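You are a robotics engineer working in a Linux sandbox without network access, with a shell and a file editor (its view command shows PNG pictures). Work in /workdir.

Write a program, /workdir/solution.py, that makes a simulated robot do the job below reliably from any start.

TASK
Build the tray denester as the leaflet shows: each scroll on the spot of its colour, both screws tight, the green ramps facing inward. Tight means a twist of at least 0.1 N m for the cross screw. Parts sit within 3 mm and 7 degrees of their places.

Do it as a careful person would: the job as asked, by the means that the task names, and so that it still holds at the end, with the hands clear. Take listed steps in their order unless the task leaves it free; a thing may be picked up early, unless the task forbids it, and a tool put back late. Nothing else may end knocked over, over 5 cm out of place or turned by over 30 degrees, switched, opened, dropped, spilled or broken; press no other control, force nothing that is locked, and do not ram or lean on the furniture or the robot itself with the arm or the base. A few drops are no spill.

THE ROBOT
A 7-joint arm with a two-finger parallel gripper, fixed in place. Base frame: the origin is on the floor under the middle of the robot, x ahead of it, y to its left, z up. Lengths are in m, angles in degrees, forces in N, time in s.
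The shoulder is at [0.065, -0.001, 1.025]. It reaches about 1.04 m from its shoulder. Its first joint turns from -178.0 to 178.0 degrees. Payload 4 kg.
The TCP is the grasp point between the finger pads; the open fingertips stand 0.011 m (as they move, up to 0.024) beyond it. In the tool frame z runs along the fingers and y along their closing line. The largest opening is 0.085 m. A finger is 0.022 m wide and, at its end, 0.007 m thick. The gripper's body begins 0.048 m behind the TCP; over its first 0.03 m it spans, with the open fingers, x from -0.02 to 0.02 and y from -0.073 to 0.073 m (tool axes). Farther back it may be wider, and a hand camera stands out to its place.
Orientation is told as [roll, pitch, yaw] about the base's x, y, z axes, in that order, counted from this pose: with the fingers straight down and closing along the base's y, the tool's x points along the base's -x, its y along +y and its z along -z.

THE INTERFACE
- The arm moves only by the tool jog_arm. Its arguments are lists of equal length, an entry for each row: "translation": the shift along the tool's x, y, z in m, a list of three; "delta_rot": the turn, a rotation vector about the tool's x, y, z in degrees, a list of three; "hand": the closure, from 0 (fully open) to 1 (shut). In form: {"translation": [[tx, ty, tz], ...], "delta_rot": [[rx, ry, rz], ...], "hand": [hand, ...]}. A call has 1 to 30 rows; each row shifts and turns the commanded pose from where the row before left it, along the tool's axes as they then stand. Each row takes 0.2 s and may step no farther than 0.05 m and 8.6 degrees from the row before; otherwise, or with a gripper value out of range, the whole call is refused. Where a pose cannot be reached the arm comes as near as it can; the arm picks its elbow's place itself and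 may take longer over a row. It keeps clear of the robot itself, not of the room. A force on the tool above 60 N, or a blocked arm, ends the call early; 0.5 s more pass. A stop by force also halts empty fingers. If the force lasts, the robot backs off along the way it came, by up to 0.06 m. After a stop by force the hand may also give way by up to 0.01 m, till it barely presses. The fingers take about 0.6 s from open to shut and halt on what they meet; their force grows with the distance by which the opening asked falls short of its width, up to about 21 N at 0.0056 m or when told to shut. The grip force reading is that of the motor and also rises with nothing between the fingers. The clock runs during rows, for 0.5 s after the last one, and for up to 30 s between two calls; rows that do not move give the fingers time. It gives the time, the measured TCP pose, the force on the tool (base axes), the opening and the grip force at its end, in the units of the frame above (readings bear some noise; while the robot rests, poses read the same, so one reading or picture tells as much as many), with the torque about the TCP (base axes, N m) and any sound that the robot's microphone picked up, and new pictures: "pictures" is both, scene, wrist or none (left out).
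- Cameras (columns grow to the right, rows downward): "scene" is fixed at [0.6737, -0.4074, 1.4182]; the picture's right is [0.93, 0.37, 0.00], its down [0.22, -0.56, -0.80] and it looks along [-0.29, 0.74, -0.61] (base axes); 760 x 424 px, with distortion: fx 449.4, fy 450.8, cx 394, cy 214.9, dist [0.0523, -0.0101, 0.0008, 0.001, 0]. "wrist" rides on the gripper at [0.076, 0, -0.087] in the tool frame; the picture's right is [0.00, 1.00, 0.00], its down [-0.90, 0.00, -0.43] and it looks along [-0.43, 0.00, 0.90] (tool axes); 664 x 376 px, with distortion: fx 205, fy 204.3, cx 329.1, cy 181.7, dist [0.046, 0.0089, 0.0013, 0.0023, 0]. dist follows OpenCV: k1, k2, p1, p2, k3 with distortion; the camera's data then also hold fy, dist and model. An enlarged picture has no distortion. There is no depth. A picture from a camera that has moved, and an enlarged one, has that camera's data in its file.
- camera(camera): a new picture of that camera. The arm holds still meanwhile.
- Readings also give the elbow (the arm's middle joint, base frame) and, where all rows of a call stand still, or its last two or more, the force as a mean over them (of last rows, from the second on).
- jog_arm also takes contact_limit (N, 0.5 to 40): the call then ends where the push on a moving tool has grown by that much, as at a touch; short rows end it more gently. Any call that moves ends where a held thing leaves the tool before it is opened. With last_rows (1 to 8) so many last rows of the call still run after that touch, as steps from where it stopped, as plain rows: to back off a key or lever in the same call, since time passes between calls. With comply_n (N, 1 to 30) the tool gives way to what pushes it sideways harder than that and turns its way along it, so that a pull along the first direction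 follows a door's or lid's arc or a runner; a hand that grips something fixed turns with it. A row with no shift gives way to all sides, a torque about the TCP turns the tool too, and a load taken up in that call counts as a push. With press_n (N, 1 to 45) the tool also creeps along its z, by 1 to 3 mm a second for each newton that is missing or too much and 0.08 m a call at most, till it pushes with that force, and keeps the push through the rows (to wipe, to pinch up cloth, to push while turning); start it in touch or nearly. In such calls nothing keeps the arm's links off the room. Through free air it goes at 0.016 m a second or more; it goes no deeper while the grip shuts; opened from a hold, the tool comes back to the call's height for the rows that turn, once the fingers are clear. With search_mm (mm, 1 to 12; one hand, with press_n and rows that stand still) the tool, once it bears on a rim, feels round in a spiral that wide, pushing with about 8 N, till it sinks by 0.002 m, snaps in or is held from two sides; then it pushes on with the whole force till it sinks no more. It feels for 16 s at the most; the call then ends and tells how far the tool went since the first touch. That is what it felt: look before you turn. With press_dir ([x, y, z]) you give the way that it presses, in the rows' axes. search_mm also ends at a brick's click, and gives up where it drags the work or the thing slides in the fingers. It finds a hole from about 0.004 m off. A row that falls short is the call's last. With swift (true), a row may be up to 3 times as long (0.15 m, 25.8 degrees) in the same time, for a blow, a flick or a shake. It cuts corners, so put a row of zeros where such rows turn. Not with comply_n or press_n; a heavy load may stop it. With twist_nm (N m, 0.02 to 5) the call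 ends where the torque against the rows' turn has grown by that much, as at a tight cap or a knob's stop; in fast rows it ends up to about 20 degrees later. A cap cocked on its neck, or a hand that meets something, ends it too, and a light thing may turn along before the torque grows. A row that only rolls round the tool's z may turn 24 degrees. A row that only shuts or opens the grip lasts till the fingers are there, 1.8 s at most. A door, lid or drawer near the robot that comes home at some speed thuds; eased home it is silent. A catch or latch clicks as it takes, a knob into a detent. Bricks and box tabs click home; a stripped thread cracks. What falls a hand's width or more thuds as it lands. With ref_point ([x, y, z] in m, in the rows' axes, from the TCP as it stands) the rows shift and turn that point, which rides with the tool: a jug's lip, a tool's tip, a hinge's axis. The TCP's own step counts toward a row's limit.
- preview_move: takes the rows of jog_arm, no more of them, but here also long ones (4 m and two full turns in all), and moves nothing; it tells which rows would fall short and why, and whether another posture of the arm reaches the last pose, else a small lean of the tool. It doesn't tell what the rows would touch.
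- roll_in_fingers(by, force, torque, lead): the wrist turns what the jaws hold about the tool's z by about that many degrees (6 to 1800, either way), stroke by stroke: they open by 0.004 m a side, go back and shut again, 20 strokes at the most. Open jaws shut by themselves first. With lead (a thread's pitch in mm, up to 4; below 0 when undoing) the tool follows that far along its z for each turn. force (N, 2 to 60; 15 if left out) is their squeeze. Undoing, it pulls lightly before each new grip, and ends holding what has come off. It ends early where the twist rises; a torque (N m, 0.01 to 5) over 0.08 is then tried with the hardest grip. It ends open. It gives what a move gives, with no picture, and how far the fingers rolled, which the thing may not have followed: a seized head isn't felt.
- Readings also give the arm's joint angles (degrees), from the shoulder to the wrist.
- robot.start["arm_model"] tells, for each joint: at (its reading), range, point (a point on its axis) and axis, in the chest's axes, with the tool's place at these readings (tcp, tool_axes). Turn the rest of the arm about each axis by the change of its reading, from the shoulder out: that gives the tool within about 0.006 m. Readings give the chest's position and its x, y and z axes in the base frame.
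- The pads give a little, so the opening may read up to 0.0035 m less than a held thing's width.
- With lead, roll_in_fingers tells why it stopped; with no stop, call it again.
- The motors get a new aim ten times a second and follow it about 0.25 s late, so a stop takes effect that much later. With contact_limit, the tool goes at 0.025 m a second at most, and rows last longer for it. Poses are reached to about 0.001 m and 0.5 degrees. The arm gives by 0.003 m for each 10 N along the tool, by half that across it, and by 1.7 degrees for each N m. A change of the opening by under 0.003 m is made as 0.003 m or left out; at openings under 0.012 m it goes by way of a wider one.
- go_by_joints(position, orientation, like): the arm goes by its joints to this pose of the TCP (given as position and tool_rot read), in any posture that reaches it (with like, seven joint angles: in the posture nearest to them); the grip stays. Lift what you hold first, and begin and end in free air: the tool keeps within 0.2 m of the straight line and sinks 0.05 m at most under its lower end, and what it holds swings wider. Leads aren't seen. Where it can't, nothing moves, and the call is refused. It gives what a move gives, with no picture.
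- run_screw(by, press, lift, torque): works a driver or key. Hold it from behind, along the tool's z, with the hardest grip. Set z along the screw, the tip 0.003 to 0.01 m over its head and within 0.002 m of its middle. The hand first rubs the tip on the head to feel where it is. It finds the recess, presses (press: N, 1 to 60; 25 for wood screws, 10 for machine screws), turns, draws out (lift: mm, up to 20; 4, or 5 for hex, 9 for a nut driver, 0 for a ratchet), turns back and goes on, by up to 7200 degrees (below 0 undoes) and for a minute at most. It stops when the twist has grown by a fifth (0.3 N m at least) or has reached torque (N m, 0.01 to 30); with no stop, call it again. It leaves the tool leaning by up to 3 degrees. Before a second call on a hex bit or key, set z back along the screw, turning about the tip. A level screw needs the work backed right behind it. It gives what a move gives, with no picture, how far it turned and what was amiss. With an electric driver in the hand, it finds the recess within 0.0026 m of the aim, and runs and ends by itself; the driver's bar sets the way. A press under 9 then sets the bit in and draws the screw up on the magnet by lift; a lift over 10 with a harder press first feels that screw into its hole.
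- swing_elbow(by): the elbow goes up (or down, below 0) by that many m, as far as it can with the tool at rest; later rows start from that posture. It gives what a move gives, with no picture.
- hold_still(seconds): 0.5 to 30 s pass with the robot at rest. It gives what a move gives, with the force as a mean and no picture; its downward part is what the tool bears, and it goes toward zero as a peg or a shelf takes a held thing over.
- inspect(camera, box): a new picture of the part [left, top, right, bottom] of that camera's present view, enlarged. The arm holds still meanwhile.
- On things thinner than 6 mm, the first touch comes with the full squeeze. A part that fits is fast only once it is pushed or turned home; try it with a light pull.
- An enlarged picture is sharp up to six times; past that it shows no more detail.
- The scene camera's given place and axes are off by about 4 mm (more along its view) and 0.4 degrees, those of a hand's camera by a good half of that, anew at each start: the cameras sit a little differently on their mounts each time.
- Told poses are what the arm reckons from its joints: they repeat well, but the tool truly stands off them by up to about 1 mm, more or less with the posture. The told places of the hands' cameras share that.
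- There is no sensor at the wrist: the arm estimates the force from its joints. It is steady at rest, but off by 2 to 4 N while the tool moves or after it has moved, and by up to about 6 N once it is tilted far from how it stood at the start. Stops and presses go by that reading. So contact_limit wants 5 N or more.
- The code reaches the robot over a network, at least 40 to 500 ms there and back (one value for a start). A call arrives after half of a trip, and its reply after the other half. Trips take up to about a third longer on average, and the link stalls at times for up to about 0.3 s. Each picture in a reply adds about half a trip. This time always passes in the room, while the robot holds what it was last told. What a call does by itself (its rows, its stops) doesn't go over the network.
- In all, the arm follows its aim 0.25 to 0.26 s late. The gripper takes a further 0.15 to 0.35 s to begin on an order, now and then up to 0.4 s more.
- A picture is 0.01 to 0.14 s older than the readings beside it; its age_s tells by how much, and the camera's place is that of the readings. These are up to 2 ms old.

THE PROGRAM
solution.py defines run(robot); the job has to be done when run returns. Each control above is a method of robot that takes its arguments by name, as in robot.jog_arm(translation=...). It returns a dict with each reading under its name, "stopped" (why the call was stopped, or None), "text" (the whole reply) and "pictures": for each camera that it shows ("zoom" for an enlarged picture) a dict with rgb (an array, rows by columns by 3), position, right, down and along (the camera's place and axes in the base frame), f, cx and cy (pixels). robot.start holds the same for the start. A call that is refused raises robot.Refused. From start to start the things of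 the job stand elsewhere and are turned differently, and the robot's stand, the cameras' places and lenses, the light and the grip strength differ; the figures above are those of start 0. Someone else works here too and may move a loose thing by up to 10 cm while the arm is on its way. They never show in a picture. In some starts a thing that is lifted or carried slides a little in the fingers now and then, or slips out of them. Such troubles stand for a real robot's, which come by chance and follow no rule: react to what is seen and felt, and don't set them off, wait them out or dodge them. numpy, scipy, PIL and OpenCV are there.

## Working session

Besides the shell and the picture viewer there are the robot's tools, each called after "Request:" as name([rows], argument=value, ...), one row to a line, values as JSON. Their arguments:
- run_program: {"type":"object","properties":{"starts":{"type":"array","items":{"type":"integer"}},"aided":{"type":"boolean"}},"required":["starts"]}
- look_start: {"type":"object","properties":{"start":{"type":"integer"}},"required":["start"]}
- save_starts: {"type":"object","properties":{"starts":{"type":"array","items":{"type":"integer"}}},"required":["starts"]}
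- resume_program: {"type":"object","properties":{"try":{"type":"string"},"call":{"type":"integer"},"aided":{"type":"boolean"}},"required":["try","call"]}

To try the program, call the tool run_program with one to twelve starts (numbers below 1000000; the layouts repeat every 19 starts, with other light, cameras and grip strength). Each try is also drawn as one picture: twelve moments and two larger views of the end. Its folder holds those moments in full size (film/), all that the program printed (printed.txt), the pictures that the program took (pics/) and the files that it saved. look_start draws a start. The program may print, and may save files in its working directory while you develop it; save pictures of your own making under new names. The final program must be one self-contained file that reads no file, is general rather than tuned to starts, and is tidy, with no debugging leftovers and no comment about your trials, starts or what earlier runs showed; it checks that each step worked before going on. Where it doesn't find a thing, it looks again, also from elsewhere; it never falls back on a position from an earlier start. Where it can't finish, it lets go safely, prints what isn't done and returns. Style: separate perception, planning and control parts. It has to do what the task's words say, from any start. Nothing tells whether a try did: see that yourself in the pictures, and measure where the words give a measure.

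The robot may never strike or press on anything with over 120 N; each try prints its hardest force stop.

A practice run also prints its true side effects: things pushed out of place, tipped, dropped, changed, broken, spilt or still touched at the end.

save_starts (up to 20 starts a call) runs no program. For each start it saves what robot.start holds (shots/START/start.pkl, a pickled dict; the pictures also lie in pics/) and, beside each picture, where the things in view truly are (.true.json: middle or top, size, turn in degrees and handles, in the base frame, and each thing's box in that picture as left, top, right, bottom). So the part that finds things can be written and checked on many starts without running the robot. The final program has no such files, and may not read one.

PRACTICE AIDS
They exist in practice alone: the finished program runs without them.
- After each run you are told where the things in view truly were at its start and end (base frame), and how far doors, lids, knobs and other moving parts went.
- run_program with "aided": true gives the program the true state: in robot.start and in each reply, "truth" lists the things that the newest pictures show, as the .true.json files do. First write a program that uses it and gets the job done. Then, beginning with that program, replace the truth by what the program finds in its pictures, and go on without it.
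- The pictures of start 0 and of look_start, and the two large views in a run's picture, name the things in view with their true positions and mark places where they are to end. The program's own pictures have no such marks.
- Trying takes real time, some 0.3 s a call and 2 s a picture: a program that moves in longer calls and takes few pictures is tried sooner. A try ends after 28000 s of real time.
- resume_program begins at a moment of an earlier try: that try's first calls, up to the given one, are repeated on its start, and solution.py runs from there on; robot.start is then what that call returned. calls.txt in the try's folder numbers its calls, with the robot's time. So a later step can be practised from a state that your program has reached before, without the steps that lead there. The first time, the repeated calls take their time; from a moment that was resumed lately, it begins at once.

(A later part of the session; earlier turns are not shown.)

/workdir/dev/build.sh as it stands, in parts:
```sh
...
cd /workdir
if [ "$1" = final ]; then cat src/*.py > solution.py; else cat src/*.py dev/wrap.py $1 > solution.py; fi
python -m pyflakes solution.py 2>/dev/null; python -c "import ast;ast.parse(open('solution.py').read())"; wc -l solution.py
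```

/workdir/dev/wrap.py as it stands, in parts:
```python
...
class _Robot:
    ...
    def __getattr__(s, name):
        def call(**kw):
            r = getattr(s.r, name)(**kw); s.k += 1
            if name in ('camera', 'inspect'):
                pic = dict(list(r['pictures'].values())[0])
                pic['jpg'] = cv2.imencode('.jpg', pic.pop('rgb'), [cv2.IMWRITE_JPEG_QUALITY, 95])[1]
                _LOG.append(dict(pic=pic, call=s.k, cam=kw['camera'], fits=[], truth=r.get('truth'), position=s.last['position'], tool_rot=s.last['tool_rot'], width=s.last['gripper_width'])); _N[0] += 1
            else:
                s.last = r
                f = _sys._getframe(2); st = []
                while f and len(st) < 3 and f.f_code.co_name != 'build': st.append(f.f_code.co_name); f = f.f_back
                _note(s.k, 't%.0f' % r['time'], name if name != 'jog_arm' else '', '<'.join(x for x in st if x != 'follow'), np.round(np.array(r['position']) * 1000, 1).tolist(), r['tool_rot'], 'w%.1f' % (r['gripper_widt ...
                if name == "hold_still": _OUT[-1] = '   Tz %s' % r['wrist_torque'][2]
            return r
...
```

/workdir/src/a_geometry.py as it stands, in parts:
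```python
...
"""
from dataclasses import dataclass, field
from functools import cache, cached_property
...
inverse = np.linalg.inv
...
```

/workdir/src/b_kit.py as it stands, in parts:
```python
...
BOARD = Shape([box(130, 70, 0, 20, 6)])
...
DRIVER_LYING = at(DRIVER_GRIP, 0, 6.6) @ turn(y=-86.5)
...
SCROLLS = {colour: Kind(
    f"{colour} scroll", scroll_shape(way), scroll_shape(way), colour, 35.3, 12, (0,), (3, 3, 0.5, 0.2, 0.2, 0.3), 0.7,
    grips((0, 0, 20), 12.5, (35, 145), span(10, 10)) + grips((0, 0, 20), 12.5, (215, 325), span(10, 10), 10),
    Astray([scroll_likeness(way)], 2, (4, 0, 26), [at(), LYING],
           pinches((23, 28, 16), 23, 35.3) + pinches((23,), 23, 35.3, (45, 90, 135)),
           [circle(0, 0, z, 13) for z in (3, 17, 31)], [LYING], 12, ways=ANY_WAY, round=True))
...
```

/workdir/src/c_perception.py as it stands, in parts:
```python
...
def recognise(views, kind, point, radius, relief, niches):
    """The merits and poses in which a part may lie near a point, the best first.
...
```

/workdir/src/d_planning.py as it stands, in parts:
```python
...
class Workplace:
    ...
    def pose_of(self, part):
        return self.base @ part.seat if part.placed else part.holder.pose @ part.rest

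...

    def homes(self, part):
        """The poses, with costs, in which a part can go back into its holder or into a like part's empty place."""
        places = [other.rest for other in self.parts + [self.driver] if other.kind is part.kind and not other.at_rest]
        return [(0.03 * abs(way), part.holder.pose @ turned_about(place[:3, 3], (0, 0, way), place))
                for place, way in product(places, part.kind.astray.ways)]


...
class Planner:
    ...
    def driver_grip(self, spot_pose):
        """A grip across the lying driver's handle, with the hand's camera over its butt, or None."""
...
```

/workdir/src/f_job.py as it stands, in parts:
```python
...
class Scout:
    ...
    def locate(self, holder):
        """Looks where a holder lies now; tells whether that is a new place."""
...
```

```bash
cd /workdir; cat src/f_job.py
```

```text
# ======================================================================================
# The job
# ======================================================================================

ATTEMPTS = 10
NUDGES = [at(), at()] + [at(yaw=yaw) @ at(x=far) @ at(yaw=-yaw) for far, yaws in ((1.3, (0, 180, 90, 270)), (2.2, ROUND))
                         for yaw in yaws]
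STROKE = 130.0  # the driver turns from this far to one side of the wrist's middle to the other
TIGHT = 0.3     # N m, with room for the arm's rough reading


class Scout:
    """Takes the hand round the bench and finds things."""

    def __init__(self, arm, workplace):
        self.arm, self.eyes, self.workplace = arm, Eyes(arm), workplace

    def travel(self, goal, part=None):
        """Goes to a pose, with the empty hand or with a part."""
        arm = self.arm
        arm.go(Planner(self.workplace).way(arm.aim, goal, arm.roll, arm.opening, part))
        arm.lift_elbow()

    def stand_back(self, pose):
        """Goes to a pose to look from, or to above it if something stands there."""
        planner = Planner(self.workplace)
        self.travel(within_reach(planner.skimming([pose], hand_points(round(self.arm.opening)), BENCH_HEIGHT)[0]))

    def find_base(self):
        """Finds the base and, from three sides of it, how the hand's camera sits."""
        arm, eyes = self.arm, self.eyes
        for place in self.base_places():
            self.travel(look_pose(place))
            for guess, _ in spot(eyes.wrist(), BASE_PATTERN, at(*place), 250, range(0, 180, 3))[:1]:
                if guess[:3, 1] @ (guess[:3, 3] - SHOULDER) < 0:
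                    guess = guess @ at(yaw=180)
                guess, views = raised(guess, PLATE_HEIGHT), []
                for yaw, height in ((0, 85), (0, 200), (-90, 140), (180, 200), (180, 85)):
                    arm.swing(within_reach(guess @ at(z=height, yaw=yaw) @ DOWN @ at(x=-35)))
                    views.append(eyes.wrist(BASE, guess, 12))
                try:
                    base, mount = calibrate(views, guess, eyes.mount)
                    base = raised(base, self.feel_post(base))
                except Trouble as trouble:
                    print(trouble)
                    continue
                self.workplace.base, eyes.mount = refine(views, base, mount, 0.01)
                return
        raise Trouble("the base wasn't found")

    def get_bearings(self):
        """Finds the base, and the leaflet from before and after the hand has gone aside to the first board."""
        workplace, first = self.workplace, self.eyes.scene()
        self.arm.lift_elbow()
        self.find_base()
        self.locate(workplace.stage)
        workplace.leaflet = find_leaflet([first, self.eyes.scene()], raised(workplace.base, -PLATE_HEIGHT))

    def base_places(self):
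        middle = at(*SHOULDER[:2], BENCH_HEIGHT)
        for guess, _ in spot(self.eyes.scene(), BASE_PATTERN, middle, 900, range(0, 180, 4), 5):
            yield guess[:3, 3]
        for yaw in (45, 0, 90, -45):
            yield (middle @ at(yaw=yaw) @ at(x=550))[:3, 3]

    def feel_post(self, base):
        """How much higher than thought the base is, by a touch on its near post."""
        touch = base @ at(*POST + FINGERTIP * UP, 180) @ DOWN
        self.arm.open_to(0)
        self.arm.move(raised(touch, 30))
        self.arm.settle(raised(touch, 14))
        height = self.arm.feel(raised(touch, -14), 6) - 14
        self.arm.rise(30)
        self.arm.open_to(85)
        if height < -12:
            raise Trouble("the base's post wasn't felt")
        return height

    def pattern_of(self, holder):
        """A holder's colours; those of a board include what still stands on it."""
        return holder.pattern + [(part.kind.colour, part.rest[2, 3] + 25, [(*part.rest[:2, 3], 12, 12, 1)])
                                 for part in self.workplace.parts
                                 if part.holder is holder and holder.shape is BOARD and part.kind.colour and part.at_rest]

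    def likely_places(self, holder):
        """Where it was last seen, where the scene camera suggests, and then all along the bench."""
        bench = raised(self.workplace.base, -PLATE_HEIGHT)
        if holder.pose is not None:
            yield holder.pose[:3, 3]
        for guess, score in spot(self.eyes.scene(), self.pattern_of(holder), bench, 600, range(0, 360, 6), 4):
            if score > 0.4:
                yield guess[:3, 3]
        for y, x in product((30, -110, 170), (330, -330)):
            yield (bench @ at(x, y))[:3, 3]

    def locate(self, holder):
        """Looks where a holder lies now; tells whether that is a new place."""
        for place in self.likely_places(holder):
            for _ in range(3):
                self.stand_back(look_pose(place))
                found = sight(self.eyes.wrist(), holder, self.pattern_of(holder), at(*place), 220)
                if found is None:
                    break
                off, place = length(found[:3, 3] - place), found[:3, 3]
                if off < 70:
                    moved = holder.pose is None or (abs(untwist(inverse(holder.pose) @ found)) > (5, 5, 5, 2, 2, 2)).any()
                    holder.pose = found if moved else holder.pose
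                    return moved
        raise Trouble(f"the {holder.name} wasn't found")

    def look_at(self, kind, guess, play):
        """The pose of a part that should be near `guess`, or None if it isn't there."""
        view = self.eyes.wrist(kind.shape, guess, 12)
        level = guess @ inverse(DRIVER_LYING) if kind is DRIVERS else guess
        search = span(7, 1), span(7, 1), [0], [0], [0], span(4, 2) if play[5] > 1 else [0]
        pose, support = fit(view, kind.shape, guess, play, search, level)
        return pose if support > kind.clarity and has_colour(view, kind, pose) else None

    def look_at_held(self, part, play):
        """Notes how a part sits in the hand; gives the view, in which the part hides what lies behind it."""
        tool, shape = self.arm.pose, part.kind.whole
        guess, pads = tool @ part.held, tool @ at(z=14)
        view = self.eyes.wrist(shape, guess, 18)
        pose, support = fit(view, shape, guess, play, frame=pads)
        if support < 0.8:
            search = span(3, 1.5), [0], span(15, 1.5), [0], span(21, 1.5), [0]
            other, other_support = fit(view, shape, guess, (1, 0.7, 2, 0.7, 3, 0.7), search, pads)
            if other_support > support + 0.15:
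                pose, support = other, other_support
        if support > 0.4:
            part.held = inverse(tool) @ pose
        view.screens = [(shape, tool @ part.held)]
        return view

    def seat_offset(self, view, part):
        """How far a part's seat shows from where it should be."""
        workplace = self.workplace
        if part.kind is SCREWS:
            landmark, expected = BAR, workplace.base @ at(*part.seat[:2, 3], POST[2])
        else:
            landmark, expected = BASE, workplace.base
            view.screens += [(other.kind.shape, workplace.pose_of(other)) for other in workplace.parts if other.placed]
        seen, support = fit(view, landmark, expected, (1, 1, 0.01, 0.01, 0.01, 0.01))
        return (seen[:2, 3] - expected[:2, 3]) * (support > 0.5)

    def look_at_tip(self, tip):
        """A view of the driver's tip over a bar, and the tip's place in the tool's frame."""
        guess = self.arm.pose @ at(*tip) @ DOWN
        view = self.eyes.wrist(BIT, guess, 22)
        search = span(14, 0.5), span(2, 0.5), [0], [0], [0], [0]
        pose, support = fit(view, BIT, guess, (2, 1, 0.01, 0.01, 0.01, 0.01), search)
        return view, (inverse(self.arm.pose) @ pose)[:3, 3] if support > 0.6 else tip

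    def survey(self, part, point, shown, radius):
        """Looks at a disc of radius `shown` from three sides for a part whose middle is within `radius` of it.

        Gives the views and what they suggest, the likeliest first.
        """
        workplace, views = self.workplace, []
        for pose in survey_poses(point):
            self.stand_back(pose)
            views.append(self.eyes.wrist(Shape(marks=[circle(0, 0, 0, shown, 10)]), at(*point), 0))
        relief = workplace.relief(part.holder if part.kind is FRAMES else None)
        niches = [workplace.base @ part.seat, part.holder.pose @ part.rest]
        return views, recognise(views, part.kind, point, radius, relief, niches)

    def search(self, part):
        """The pose of a part that isn't where it belongs: looks round where it was last, then farther off."""
        kind, workplace = part.kind, self.workplace
        self.arm.open_to(85)
        for holder in workplace.holders:
            if holder.shape is BOARD and holder is part.holder or holder.pose is None:
                self.locate(holder)
        radius, size = min(45 * (1 + kind.astray.cell), 140), length(np.ptp(kind.whole.surface, axis=0)) / 2
        doubtful = []
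        for point in search_points(part.last_near, radius):
            guesses = [pose for merit, pose in self.survey(part, point, radius, radius)[1] if merit > 0.35]
            middles = [carry(pose, kind.whole.middle[None])[0] for pose in guesses]
            for k in thinned(middles, 30)[:2] if middles else ():
                views, found = self.survey(part, middles[k], size + 25, 20 + 0.4 * size)
                for merit, pose in found[:1]:
                    if kind in SCROLLS.values() and pose[2, 2] > 0.9:
                        pose = with_spin(views, kind, pose)
                    doubtful.append((merit - 0.1 * sum(length(middles[k] - miss) < 15 for miss in part.misses), pose))
                    if doubtful[-1][0] > 0.55:
                        return pose
        merit, pose = max(doubtful, key=lambda pair: pair[0], default=(0, None))
        if merit < 0.4:
            raise Lost(f"the {kind.name} wasn't found")
        return pose


class Job:
    """Handles the parts and the driver."""

    def __init__(self, robot):
        self.arm, self.workplace = Arm(robot), Workplace()
        self.scout = Scout(self.arm, self.workplace)
        self.loose = [part for part in self.workplace.parts if part.kind is SCREWS]
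        self.second_chance = False

    # ---- Taking and setting down

    def grasp(self, part, grip):
        """Comes down on a part from above it, takes it and lifts it off."""
        arm, pose = self.arm, grip.tool @ grip.held
        part.last_near = carry(pose, part.kind.whole.middle[None])[0]
        self.workplace.failed.append(grip.tool)
        arm.settle(raised(grip.tool, 36))
        if arm.feel(grip.tool, 10) > 3:
            raise Trouble("the fingers met something on their way down")
        if not arm.close_on(grip.width):
            part.misses.append(part.last_near)
            arm.open_to(grip.opening)
            raise Trouble("the fingers didn't close on it")
        self.workplace.failed.pop()
        part.held, part.last_near, self.second_chance = inverse(arm.pose) @ pose, None, True
        arm.rise(18 + part.kind.astray.hole)

    def pick(self, part, pose):
        """Takes a part that stands upright, after a last look at it; tells whether there is a grip for that."""
        kind, planner = part.kind, Planner(self.workplace, part)
        grip = planner.driver_grip(pose @ inverse(part.rest)) if kind is DRIVERS else planner.upright_grip(part, pose)
        if grip is None:
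            return False
        self.arm.open_to(grip.opening)
        self.scout.travel(within_reach(raised(grip.tool, HOVER)))
        seen, at_rest = self.scout.look_at(kind, pose, kind.play), part.at_rest
        if seen is None and at_rest:
            part.last_near = carry(pose, kind.whole.middle[None])[0]
            if self.scout.locate(part.holder):
                part.last_near = None
            raise Trouble("it isn't where it was")
        if at_rest:
            part.rest = inverse(part.holder.pose) @ seen
        if seen is not None:
            grip.tool = seen @ inverse(grip.held)
        self.grasp(part, grip)
        return True

    def lower_into(self, part, place, depth, seat):
        """Carries a held part over a place and feels it in by `depth`; `seat` tells whether that is its seat."""
        arm, scout = self.arm, self.scout
        play = (1.5, 0.7, 0.7, 0.01, 0.01, 0.7) if seat else (0.7, 0.7, 0.7, 0.01, 2, 0.5)
        nudges = NUDGES[:2] + [at(yaw=yaw) for yaw in (7, -7) if part.kind in SCROLLS.values()] + NUDGES[2:]
        scout.travel(raised(place @ inverse(part.held), depth + 15), part)
        for nudge in nudges[:8] if seat else nudges:
            view = scout.look_at_held(part, play)
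            goal = at(*scout.seat_offset(view, part) if seat else ()) @ place @ nudge @ inverse(part.held)
            arm.settle(raised(goal, depth + 4))
            if arm.feel(raised(goal, -3), 8) < 5:
                return
            arm.move(raised(goal, depth + 15), 6)
        self.workplace.failed.append(goal)
        raise Trouble("it doesn't go in")

    def set_down(self, part, place):
        """Carries a held part over a place and lowers it till it rests there."""
        goal = place @ inverse(part.held)
        self.scout.travel(within_reach(raised(goal, 35)), part)
        self.arm.feel(raised(goal, -6), 6)

    def release(self, part):
        """Opens the hand and lifts it off; till it is seen, the part is only known to be near."""
        part.last_near, part.held = carry(self.arm.pose @ part.held, part.kind.whole.middle[None])[0], None
        self.arm.open_to((self.arm.load or part.kind.width) + RELEASE_GAP)
        self.arm.rise(55, 10)

    def put_back(self, part):
        """Takes a held part back to its holder."""
        kind, above = part.kind, LEFT_TO_FALL * part.kind.astray.hole
        grip = Grip(None, part.held, self.arm.load, None)
        home, _ = Planner(self.workplace).setting(kind, grip, self.workplace.homes(part), above)
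        if home is None:
            raise Trouble("it can't go back to its holder as it is held")
        if kind.astray.hole:
            self.lower_into(part, raised(home, above), kind.astray.hole - above, False)
        else:
            self.set_down(part, home)
        self.release(part)
        part.rest = inverse(part.holder.pose) @ home
        if kind not in SCROLLS.values():
            part.last_near = None

    def retrieve(self, part, pose):
        """Takes a stray part back to its holder, or else moves it to where it can be taken better."""
        arm, planner = self.arm, Planner(self.workplace, part)
        part.last_near = carry(pose, part.kind.whole.middle[None])[0]
        grip, laid = planner.retrieval(part, pose)
        if grip is None:
            self.drag(part, planner.dragging(part, pose))
            return
        arm.open_to(grip.opening)
        self.scout.travel(within_reach(raised(grip.tool, 45)))
        self.grasp(part, grip)
        if laid is None:
            self.put_back(part)
        else:
            self.set_down(part, laid)
            self.release(part)

    def drag(self, part, poses):
        """Draws a part into the open under the shut fingertips."""
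        if poses is None:
            part.misses.append(part.last_near)
            raise Trouble("the fingers can't get at it")
        arm, (start, end) = self.arm, poses
        self.workplace.failed.append(start)
        arm.open_to(0)
        self.scout.travel(within_reach(raised(start, 30)))
        height = arm.feel(raised(start, -5), 6) - 5
        arm.follow(route(arm.aim, raised(end, height), 3), loaded=True, contact_limit=15)
        arm.rise(40)

    def recover(self, part):
        """Gets the hand clear after a trouble. What is well held is kept once; all else is lowered and let go."""
        arm = self.arm
        arm.pause()
        if arm.load and self.second_chance:
            self.second_chance = False
        elif part.held is not None:
            arm.load = None
            part.last_near = carry(arm.pose @ part.held, part.kind.whole.middle[None])[0]
            if arm.closure == 1 and arm.opening > 2.5:
                arm.feel(raised(arm.aim, BENCH_HEIGHT + FINGERTIP - arm.aim[2, 3]), 6)
                arm.open_to(arm.opening + APPROACH_GAP)
            part.held = None
        arm.rise(40)

    def persist(self, part, step):
        """Repeats a step with a part till the step tells that it is done."""
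        troubled = False
        for _ in range(ATTEMPTS):
            try:
                if troubled:
                    self.recover(part)
                troubled = False
                if step(part):
                    return
            except Trouble as trouble:
                print(f"The {part.kind.name}: {trouble}.")
                troubled = True
        self.second_chance = False
        self.recover(part)
        raise Lost(f"the {part.kind.name} gave too much trouble")

    # ---- The parts

    def sits(self, part, pose):
        """Whether a part at this pose is in its seat."""
        off = inverse(self.workplace.base @ part.seat) @ pose
        turned = min(abs(wrapped(yaw_of(off) - spin)) for spin in part.kind.spins)
        return (length(off[:2, 3]) < 3 and -7 < off[2, 3] < 3 and angle_between(off[:3, 2], UP) < 6
                and (part.kind.astray.round or turned < 6))

    def fit_part(self, part):
        """One go at bringing a part to its seat; tells whether it is seen there."""
        kind, workplace, scout = part.kind, self.workplace, self.scout
        if part.held is not None:
            self.put_back(part)
            return False
        if part.at_rest:
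            self.arm.open_to(kind.width + APPROACH_GAP)
            scout.locate(part.holder)
            pose = workplace.pose_of(part)
        else:
            pose = scout.search(part)
        if not self.sits(part, pose):
            if not self.pick(part, pose):
                self.retrieve(part, pose)
                return False
            seat, _ = Planner(workplace).seating(part, part.held)
            if seat is None:
                raise Trouble("its seat is out of reach as it is held")
            self.lower_into(part, seat, kind.depth, True)
            if kind is SCREWS:
                self.arm.roll_in(1620)
                seat = raised(seat, -3)
            self.release(part)
            pose = scout.look_at(kind, seat, np.maximum(kind.play, (0, 0, 2, 0, 0, 0)))
        if pose is None or not self.sits(part, pose):
            raise Trouble("it doesn't show in its seat")
        part.placed, part.last_near = True, None
        return True

    # ---- The driver

    def swing_driver(self, driver, slant):
        """Swings the driver between the pads to a slant."""
        arm, held = self.arm, driver.held
        above, beside, *swing = pivot_poses(self.workplace.base, held, slant)
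        if abs(slant_of(held)) > 30:
            self.scout.travel(above, driver)
        else:
            arm.swing(above)
        arm.settle(beside, 10)
        arm.move(swing[0], 5)
        arm.follow(swing[1:])
        pivot = carry(held, np.array([[0, 0, DRIVER_GRIP]]))[0]
        driver.held = turned_about(pivot, (0, slant_of(held) - slant, 0), held)
        arm.rise(62, 15)

    def gauge(self, driver, screw):
        """Touches the bar beside a screw to note where the driver's tip is; gives the screw's foot on the bar."""
        arm, base, tip = self.arm, self.workplace.base, driver.held[:3, 3]
        frame = driving_frame(carry(base, np.array([[18, screw.seat[1, 3], BAR_TOP]]))[0], yaw_of(base), tip)
        arm.swing(driving_pose(frame, tip, 14))
        _, tip = self.scout.look_at_tip(tip)
        arm.settle(driving_pose(frame, tip, 12))
        tip = tip + (arm.feel(driving_pose(frame, tip, -10), 6) - 10) * UP
        view, driver.held[:3, 3] = self.scout.look_at_tip(tip)
        seat = raised(base @ screw.seat, -3.5)
        head, support = fit(view, SCREW, seat, (1, 1, 0.01, 0.01, 0.01, 0.01),
                            (span(3, 0.5), span(3, 0.5), [0], [0], [0], [0]))
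        arm.rise(14)
        return np.r_[(head if support > 0.6 else seat)[:2, 3], frame[2, 3]]

    def drive(self, foot, tip):
        """One stroke of the driver; tells whether the screw is tight after it."""
        arm = self.arm
        frame = driving_frame(foot, bearing(foot - SHOULDER) - 180, tip)
        arm.swing(driving_pose(frame, tip, 12, STROKE))
        arm.settle(driving_pose(frame, tip, 12, STROKE))
        pressing = arm.feel(driving_pose(frame, tip, -4, STROKE), 6) - 9
        arm.follow([driving_pose(frame, tip, pressing, STROKE)], loaded=True)
        stopped = arm.follow([driving_pose(frame, tip, pressing - (STROKE - yaw) / 360, yaw)
                              for yaw in np.linspace(STROKE, -STROKE, 31)[1:]], loaded=True, twist_nm=0.3)
        tight = False
        if stopped:
            yaw = yaw_of(inverse(frame) @ arm.pose @ DOWN)
            for more in (0, 6, 12, 18, 24, 30):
                arm.follow([driving_pose(frame, tip, pressing - 0.7, yaw - more)], loaded=True)
                tight = arm.twist_felt() > TIGHT and more > 0
                if tight:
                    break
            arm.follow([driving_pose(frame, tip, pressing, yaw - more + 4)], loaded=True)
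        arm.move(raised(arm.aim, 12 - pressing), 3)
        return tight

    def tighten(self, driver, screw):
        for _ in range(4):
            foot = self.gauge(driver, screw)
            if any(self.drive(foot, driver.held[:3, 3]) for _ in range(3)):
                self.loose.remove(screw)
                return

    def lies_home(self, driver, pose):
        home = self.workplace.pose_of(driver)
        ends = np.array([[0, 0, 0], [0, 0, 200]])
        return length(carry(pose, ends) - carry(home, ends), axis=1).max() < 25

    def use_driver(self, driver):
        """One go at tightening the screws and laying the driver back; tells whether all that is done."""
        workplace, scout = self.workplace, self.scout
        if driver.last_near is not None:
            pose = scout.search(driver)
            if not self.lies_home(driver, pose):
                self.retrieve(driver, pose)
                driver.last_near = workplace.pose_of(driver)[:3, 3] if not self.loose else driver.last_near
                return False
            driver.last_near = None
            if not self.loose:
                return True
        if driver.held is None:
            self.arm.open_to(DRIVER_WIDTH + APPROACH_GAP)
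            scout.locate(driver.holder)
            if not self.pick(driver, workplace.pose_of(driver)):
                raise Lost("the driver is out of reach")
            self.lying_slant = slant_of(driver.held)
        if self.loose and abs(slant_of(driver.held)) > 30:
            self.swing_driver(driver, 0)
        for screw in list(self.loose):
            self.tighten(driver, screw)
        if abs(slant_of(driver.held)) < 30:
            self.swing_driver(driver, self.lying_slant)
        self.set_down(driver, workplace.pose_of(driver))
        self.release(driver)
        if scout.look_at(DRIVERS, workplace.pose_of(driver), DRIVERS.play) is None:
            return False
        driver.last_near = None
        return not self.loose

    def build(self):
        parts = self.workplace.parts
        self.scout.get_bearings()
        for part in parts:
            if part.kind is GUIDES and self.loose:
                self.persist(self.workplace.driver, self.use_driver)
            self.persist(part, self.fit_part)
        self.scout.stand_back(look_pose(self.workplace.base[:3, 3]))


def run(robot):
    job = Job(robot)
    try:
        job.build()
    except (Trouble, Lost) as trouble:
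        missing = [part.kind.name for part in job.workplace.parts if not part.placed]
        print(f"Not finished: {trouble}. Not in place: {', '.join(missing) or 'nothing'}. "
              f"Screws not tight: {len(job.loose)}.")
```

```bash
cd /workdir; cat src_027/f_job.py; ls dev runs | head -120
```

```text
# ======================================================================================
# The job
# ======================================================================================

NUDGES = [(0, 0), (0, 0), (1.3, 0), (-1.3, 0), (0, 1.3), (0, -1.3)]

STROKE = 130.0  # the driver turns from this far to one side of the wrist's middle to the other
TIGHT = 0.3     # N m, with room for the arm's rough reading


class Job:
    def __init__(self, robot):
        self.arm = Arm(robot)
        self.eyes = Eyes(self.arm)
        self.parts = parts_list()
        self.driver = Thing("driver", DRIVER, DRIVER_PATTERN, DRIVER_LYING, (0, 180))
        self.base = None
        self.tight = []

    # ---- Finding things

    def find_base(self):
        """Finds the base and, from three sides of it, how the hand's camera sits."""
        arm, eyes = self.arm, self.eyes
        for place in self.base_places():
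            arm.travel(look_pose(place))
            for guess, _ in spot(eyes.wrist(), BASE_PATTERN, at(*place), 250, range(0, 180, 3))[:1]:
                if guess[:3, 1] @ (guess[:3, 3] - SHOULDER) < 0:
                    guess = guess @ at(yaw=180)
                guess, views = raised(guess, PLATE_HEIGHT), []
                for yaw, height in ((0, 85), (0, 200), (-90, 140), (180, 200), (180, 85)):
                    arm.move(within_reach(guess @ at(z=height, yaw=yaw) @ DOWN @ at(x=-35)), 30)
                    views.append(eyes.wrist(BASE, guess, 12))
                try:
                    base, mount = calibrate(views, guess, eyes.mount)
                except Trouble:
                    continue
                self.base, eyes.mount = refine(views, raised(base, self.feel_post(base)), mount, 0.01)
                return
        raise Trouble("the base wasn't found")

    def base_places(self):
        middle = at(*SHOULDER[:2], BENCH_HEIGHT)
        for guess, _ in spot(self.eyes.scene(), BASE_PATTERN, middle, 900, range(0, 180, 4), 5):
            yield guess[:3, 3]
        for yaw in (45, 0, 90, -45):
            yield (middle @ at(yaw=yaw) @ at(x=550))[:3, 3]

    def feel_post(self, base):
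        """How much higher than thought the base is, by a touch on its near post."""
        touch = base @ at(*POST + FINGERTIP * UP, 180) @ DOWN
        self.arm.open_to(0)
        self.arm.move(raised(touch, 30))
        self.arm.settle(raised(touch, 14))
        height = self.arm.feel(raised(touch, -14), 6) - 14
        self.arm.rise(30)
        if height < -12:
            raise Trouble("the base's post wasn't felt")
        return height

    def pattern_of(self, thing):
        """A thing's colours; those of a board include what still stands on it."""
        return thing.pattern + [(part.kind.colour, part.rest[2, 3] + 25, [(*part.rest[:2, 3], 12, 12, 1)])
                                for part in self.parts
                                if part.holder is thing and thing.shape is BOARD and part.kind.colour and not part.taken]

    def likely_places(self, thing):
        """Where it was last seen, where the scene camera suggests, and then all along the bench."""
        bench = raised(self.base, -PLATE_HEIGHT)
        if thing.pose is not None:
            yield thing.pose[:3, 3]
        for guess, score in spot(self.eyes.scene(), self.pattern_of(thing), bench, 600, range(0, 360, 6), 4):
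            if score > 0.4:
                yield guess[:3, 3]
        for y, x in product((30, -110, 170), (330, -330)):
            yield (bench @ at(x, y))[:3, 3]

    def locate(self, thing):
        """Looks where a loose thing lies now."""
        for place in self.likely_places(thing):
            for _ in range(3):
                self.arm.travel(look_pose(place))
                found = sight(self.eyes.wrist(), thing, self.pattern_of(thing), at(*place), 220)
                if found is None:
                    break
                thing.pose, off, place = found, length(found[:3, 3] - place), found[:3, 3]
                if off < 70:
                    return
        raise Trouble(f"the {thing.name} wasn't found")

    def pose_of(self, part):
        return self.base @ part.seat if part.placed else part.holder.pose @ part.rest

    def obstacles(self, but=None):
        """Points on everything that the hand should keep clear of."""
        known = [part for part in self.parts if part is not but
                 and (part.placed or not part.taken and part.holder.pose is not None)]
        boards = {part.holder for part in self.parts if part.holder.shape is BOARD and part.holder.pose is not None}
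        return np.vstack([carry(self.base, BASE.outline)] + [carry(board.pose, BOARD.outline) for board in boards]
                         + [carry(self.pose_of(part), part.kind.shape.outline[::2]) for part in known])

    def look_at(self, kind, guess, play):
        """The pose of a part that should be near `guess`, or None if it isn't there."""
        view = self.eyes.wrist(kind.shape, guess, 12)
        turns = span(4, 2) if play[5] > 1 else [0]
        pose, support = fit(view, kind.shape, guess, play, (span(7, 1), span(7, 1), [0], [0], [0], turns))
        return pose if support > 0.5 and has_colour(view, kind, pose) else None

    def look_at_held(self, part, held):
        """The pose of a held part in the tool's frame, and how far its seat shows from where it should be."""
        tool, shape = self.arm.pose, part.kind.whole or part.kind.shape
        view, pads = self.eyes.wrist(shape, tool @ held, 18), tool @ at(z=14)
        pose, support = fit(view, shape, tool @ held, (1.5, 0.7, 0.7, 0.01, 0.01, 0.7), frame=pads)
        if support < 0.8:
            search = span(3, 1.5), [0], span(15, 1.5), [0], span(21, 1.5), [0]
            other, other_support = fit(view, shape, tool @ held, (1, 0.7, 2, 0.7, 3, 0.7), search, pads)
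            if other_support > support + 0.15:
                pose, support = other, other_support
        if support < 0.4:
            pose = tool @ held
        view.screens = [(shape, pose)]
        if part.kind is SCREWS:
            landmark, expected = BAR, self.base @ at(*part.seat[:2, 3], POST[2])
        else:
            landmark, expected = BASE, self.base
            view.screens += [(other.kind.shape, self.pose_of(other)) for other in self.parts if other.placed]
        seen, support = fit(view, landmark, expected, (1, 1, 0.01, 0.01, 0.01, 0.01))
        return inverse(tool) @ pose, (seen[:3, 3] - expected[:3, 3]) * (support > 0.5)

    # ---- Handling parts

    def grasp(self, tool, width, name):
        """Comes down on a thing from above it, takes it and lifts it off."""
        arm = self.arm
        arm.settle(raised(tool, 36))
        if arm.feel(tool, 10) > 3:
            arm.rise(40)
            raise Trouble(f"the fingers met something on their way to the {name}")
        arm.open_to(0)
        if not arm.holds(width):
            arm.open_to(width + APPROACH_GAP)
            arm.rise(40)
            raise Trouble(f"the fingers didn't close on the {name}")
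        gripping = arm.pose
        arm.rise(32)
        return gripping

    def pick(self, part):
        """Takes a part from its holder; gives its pose in the tool's frame."""
        arm, kind = self.arm, part.kind
        arm.open_to(kind.width + APPROACH_GAP)
        self.locate(part.holder)
        grip = plan_grip(kind, self.pose_of(part), self.base @ part.seat, self.obstacles(part))
        arm.travel(raised(self.pose_of(part) @ grip, HOVER))
        pose = self.look_at(kind, self.pose_of(part), kind.play)
        if pose is None:
            raise Trouble(f"the {kind.name} isn't where it was")
        return inverse(self.grasp(pose @ grip, kind.width, kind.name)) @ pose

    def insert(self, part, held):
        """Carries a held part to the base and lowers it into its seat."""
        arm, kind = self.arm, part.kind
        seat, _ = plan_seat(kind, self.base @ part.seat, inverse(held), self.obstacles(part))
        hanging = max(carry(held, (kind.whole or kind.shape).outline)[:, 2].max(), FINGERTIP)
        arm.travel(raised(seat @ inverse(held), kind.depth + 15), hanging)
        for nudge in NUDGES:
            if not arm.holds(kind.width):
                raise Trouble(f"the {kind.name} has left the fingers")
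            held, off = self.look_at_held(part, held)
            goal = at(*off[:2] + nudge) @ seat @ inverse(held)
            arm.settle(raised(goal, kind.depth + 4))
            if arm.feel(raised(goal, -3), 8) < 5:
                return
            arm.move(raised(goal, kind.depth + 15), 6)
        raise Trouble(f"the {kind.name} doesn't go into its seat")

    def fit_part(self, part):
        arm, kind = self.arm, part.kind
        for tries_left in (2, 1, 0):
            try:
                held = self.pick(part)
                break
            except Trouble as trouble:
                print(trouble)
                if not tries_left:
                    raise
        part.taken = True
        self.insert(part, held)
        if kind is SCREWS:
            arm.call("roll_in_fingers", arm.aim, by=1620, lead=1)
        arm.open_to(kind.width + 9)
        arm.rise(55, 10)
        part.placed = True
        seat = self.base @ part.seat
        if self.look_at(kind, seat, np.maximum(kind.play, (0, 0, 2, 0, 0, 0))) is None:
            print(f"The {kind.name} doesn't show in its seat.")

    # ---- The driver

    def pick_driver(self):
        arm, driver = self.arm, self.driver
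        arm.open_to(DRIVER_WIDTH + APPROACH_GAP)
        self.locate(driver)
        grip = plan_driver_grip(driver.pose, self.obstacles())
        arm.travel(within_reach(raised(driver.pose @ grip, HOVER)))
        view = self.eyes.wrist(DRIVER, driver.pose @ driver.lie)
        search = span(7, 1), span(7, 1), [0], [0], [0], span(4, 1)
        pose, support = fit(view, DRIVER, driver.pose @ driver.lie, (3, 3, 0.5, 0.01, 0.2, 3), search, driver.pose)
        if support < 0.5:
            raise Trouble("the driver isn't where it was")
        driver.pose = pose @ inverse(driver.lie)
        return inverse(self.grasp(driver.pose @ grip, DRIVER_WIDTH, "driver")) @ pose

    def swing_driver(self, held, slant):
        """Swings the driver between the pads to a slant; gives its pose in the tool's frame."""
        arm = self.arm
        above, beside, *swing = pivot_poses(self.base, held, slant)
        if abs(slant_of(held)) > 30:
            arm.travel(above, 40)
        else:
            arm.move(above)
        arm.settle(beside, 10)
        arm.move(swing[0], 5)
        arm.follow(swing[1:])
        arm.rise(62, 15)
        pivot = carry(held, np.array([[0, 0, DRIVER_GRIP]]))[0]
        return turned_about(pivot, (0, slant_of(held) - slant, 0), held)

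    def look_at_tip(self, tip):
        """A view of the driver's tip over a bar, and the tip's place in the tool's frame."""
        guess = self.arm.pose @ at(*tip) @ DOWN
        view = self.eyes.wrist(BIT, guess, 22)
        search = span(14, 0.5), span(2, 0.5), [0], [0], [0], [0]
        pose, support = fit(view, BIT, guess, (2, 1, 0.01, 0.01, 0.01, 0.01), search)
        return view, (inverse(self.arm.pose) @ pose)[:3, 3] if support > 0.6 else tip

    def gauge(self, screw, tip):
        """Touches the bar beside a screw; gives the tip in the tool's frame and the screw's foot on the bar."""
        arm, seat = self.arm, self.base @ screw.seat
        frame = driving_frame(carry(self.base, np.array([[18, screw.seat[1, 3], BAR_TOP]]))[0], yaw_of(self.base), tip)
        arm.move(driving_pose(frame, tip, 14))
        _, tip = self.look_at_tip(tip)
        arm.settle(driving_pose(frame, tip, 12))
        tip = tip + (arm.feel(driving_pose(frame, tip, -10), 6) - 10) * UP
        view, tip = self.look_at_tip(tip)
        head, support = fit(view, SCREW, raised(seat, 0.5), (1, 1, 0.01, 0.01, 0.01, 0.01),
                            (span(3, 0.5), span(3, 0.5), [0], [0], [0], [0]))
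        arm.rise(14)
        return tip, np.r_[(head if support > 0.6 else seat)[:2, 3], frame[2, 3]]

    def drive(self, foot, tip):
        """One stroke of the driver; tells whether the screw is tight after it."""
        arm = self.arm
        frame = driving_frame(foot, bearing(foot - SHOULDER) - 180, tip)
        arm.settle(driving_pose(frame, tip, 12, STROKE))
        pressing = arm.feel(driving_pose(frame, tip, -4, STROKE), 6) - 9
        arm.follow([driving_pose(frame, tip, pressing, STROKE)], loaded=True)
        stopped = arm.follow([driving_pose(frame, tip, pressing - (STROKE - yaw) / 360, yaw)
                              for yaw in np.linspace(STROKE, -STROKE, 31)[1:]], loaded=True, twist_nm=0.3)
        tight = False
        if stopped:
            yaw = yaw_of(inverse(frame) @ arm.pose @ DOWN)
            for more in (0, 6, 12, 18, 24, 30):
                arm.follow([driving_pose(frame, tip, pressing - 0.7, yaw - more)], loaded=True)
                felt = arm.twist_felt()
                print("felt", more, round(felt, 2), round(pressing + 5, 1))
                tight = more > 0 and felt > TIGHT
                if tight:
                    break
            arm.follow([driving_pose(frame, tip, pressing, yaw - more + 4)], loaded=True)
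        arm.move(raised(arm.aim, 12 - pressing), 3)
        return tight

    def tighten(self, screw, tip):
        """Turns a screw till it is tight; gives the driver's tip in the tool's frame."""
        for _ in range(4):
            tip, foot = self.gauge(screw, tip)
            print("tip", tip.round(1))
            if any(self.drive(foot, tip) for _ in range(3)):
                self.tight.append(screw)
                break
        return tip

    def tighten_screws(self):
        arm = self.arm
        lying = self.pick_driver()
        held = self.swing_driver(lying, 0)
        for screw in self.parts:
            if screw.kind is SCREWS:
                held[:3, 3] = self.tighten(screw, held[:3, 3])
        held = self.swing_driver(held, slant_of(lying))
        goal = self.driver.pose @ self.driver.lie @ inverse(held)
        arm.travel(raised(goal, 35), 40)
        arm.feel(raised(goal, -4), 6)
        arm.open_to(DRIVER_WIDTH + APPROACH_GAP)
        arm.rise(60, 10)

    def build(self):
        self.arm.lift_elbow()
        self.find_base()
        for part in self.parts:
            if part is next(other for other in self.parts if other.kind is GUIDES):
                self.tighten_screws()
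            self.fit_part(part)
        self.arm.travel(look_pose(self.base[:3, 3]))


def run(robot):
    job = Job(robot)
    try:
        job.build()
    except Trouble as trouble:
        print("Not finished:", trouble)
dev:
build.sh
dbg.py
drops.py
layouts.pkl
layouts.py
lib0.py
lib1.py
meas.py
mlog.py
mont.py
ov.py
plan_test.py
wrap.py
x_drops.py

runs:
002_start0
003_start0
004_start0
005_start0
006_start0
007_start0
008_start0
009_start0
010_start0
011_start0
012_start0
013_start0
014_start0
015_start0
016_start0
017_start0
018_start0
019_start0
020_start0
021_start0
022_start0
022_start1
022_start2
023_start2
024_start2
025_start1
026_start1
027_start11
027_start3
027_start4
027_start5
027_start6
027_start8
028_start1
028_start5
028_start6
```

View /workdir/start0/pics/000_scene.png

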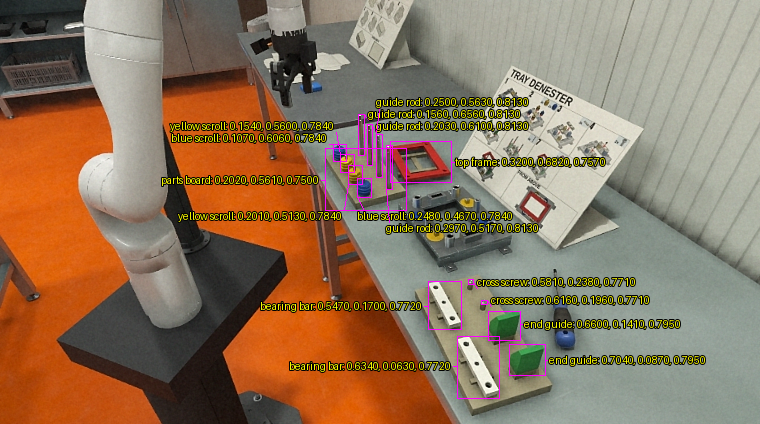

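```bash
cd /workdir; python - <<'E'
import re
p='src/f_job.py'; s=open(p).read()
s=s.replace("""        niches = [workplace.base @ part.seat, part.holder.pose @ part.rest]
        return views, recognise(views, part.kind, point, radius, relief, niches)
""","""        return views, recognise(views, part.kind, point, radius, relief, workplace.niches(part))
""")
s=s.replace("""            if holder.shape is BOARD and holder is part.holder or holder.pose is None:
                self.locate(holder)
""","""            if holder.shape is BOARD or holder.pose is None:
                with suppress(Trouble):
                    self.locate(holder)
""")
s=s.replace("""        self.second_chance = False

    # ---- Taking""","""        self.second_chance = False  # whether what is held may stay in the hand after a trouble
        self.lying_slant = None     # how the driver sat in the hand when it was picked up

    # ---- Taking""")
s=s.replace("planner.driver_grip(pose @ inverse(part.rest))","planner.driver_grip(pose @ inverse(DRIVER_LYING))")
s=s.replace("""        if kind not in SCROLLS.values():
            part.last_near = None

    def retrieve""","""        if kind.astray.hole:
            part.last_near = None

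    def retrieve""")
s=s.replace("""                driver.last_near = workplace.pose_of(driver)[:3, 3] if not self.loose else driver.last_near
""","")
open(p,'w').write(s)
p='src/a_geometry.py'; s=open(p).read()
s=s.replace("from dataclasses import","from contextlib import suppress\nfrom dataclasses import")
open(p,'w').write(s)
p='src/d_planning.py'; s=open(p).read()
s=s.replace("""    def homes(self, part):""","""    def niches(self, part):
        \"\"\"The poses in which a part reaches into other things.\"\"\"
        return [] if part.seat is None else [self.base @ part.seat, part.holder.pose @ part.rest]

    def homes(self, part):""")
open(p,'w').write(s)
p='dev/wrap.py'; s=open(p).read()
s=s.replace("""'j3,7', r['joint angles'][2], r['joint angles'][6],""","""'j', [int(x) for x in r['joint angles'][2:]],""")
open(p,'w').write(s)
E
dev/build.sh
```

```text
2092 solution.py
```

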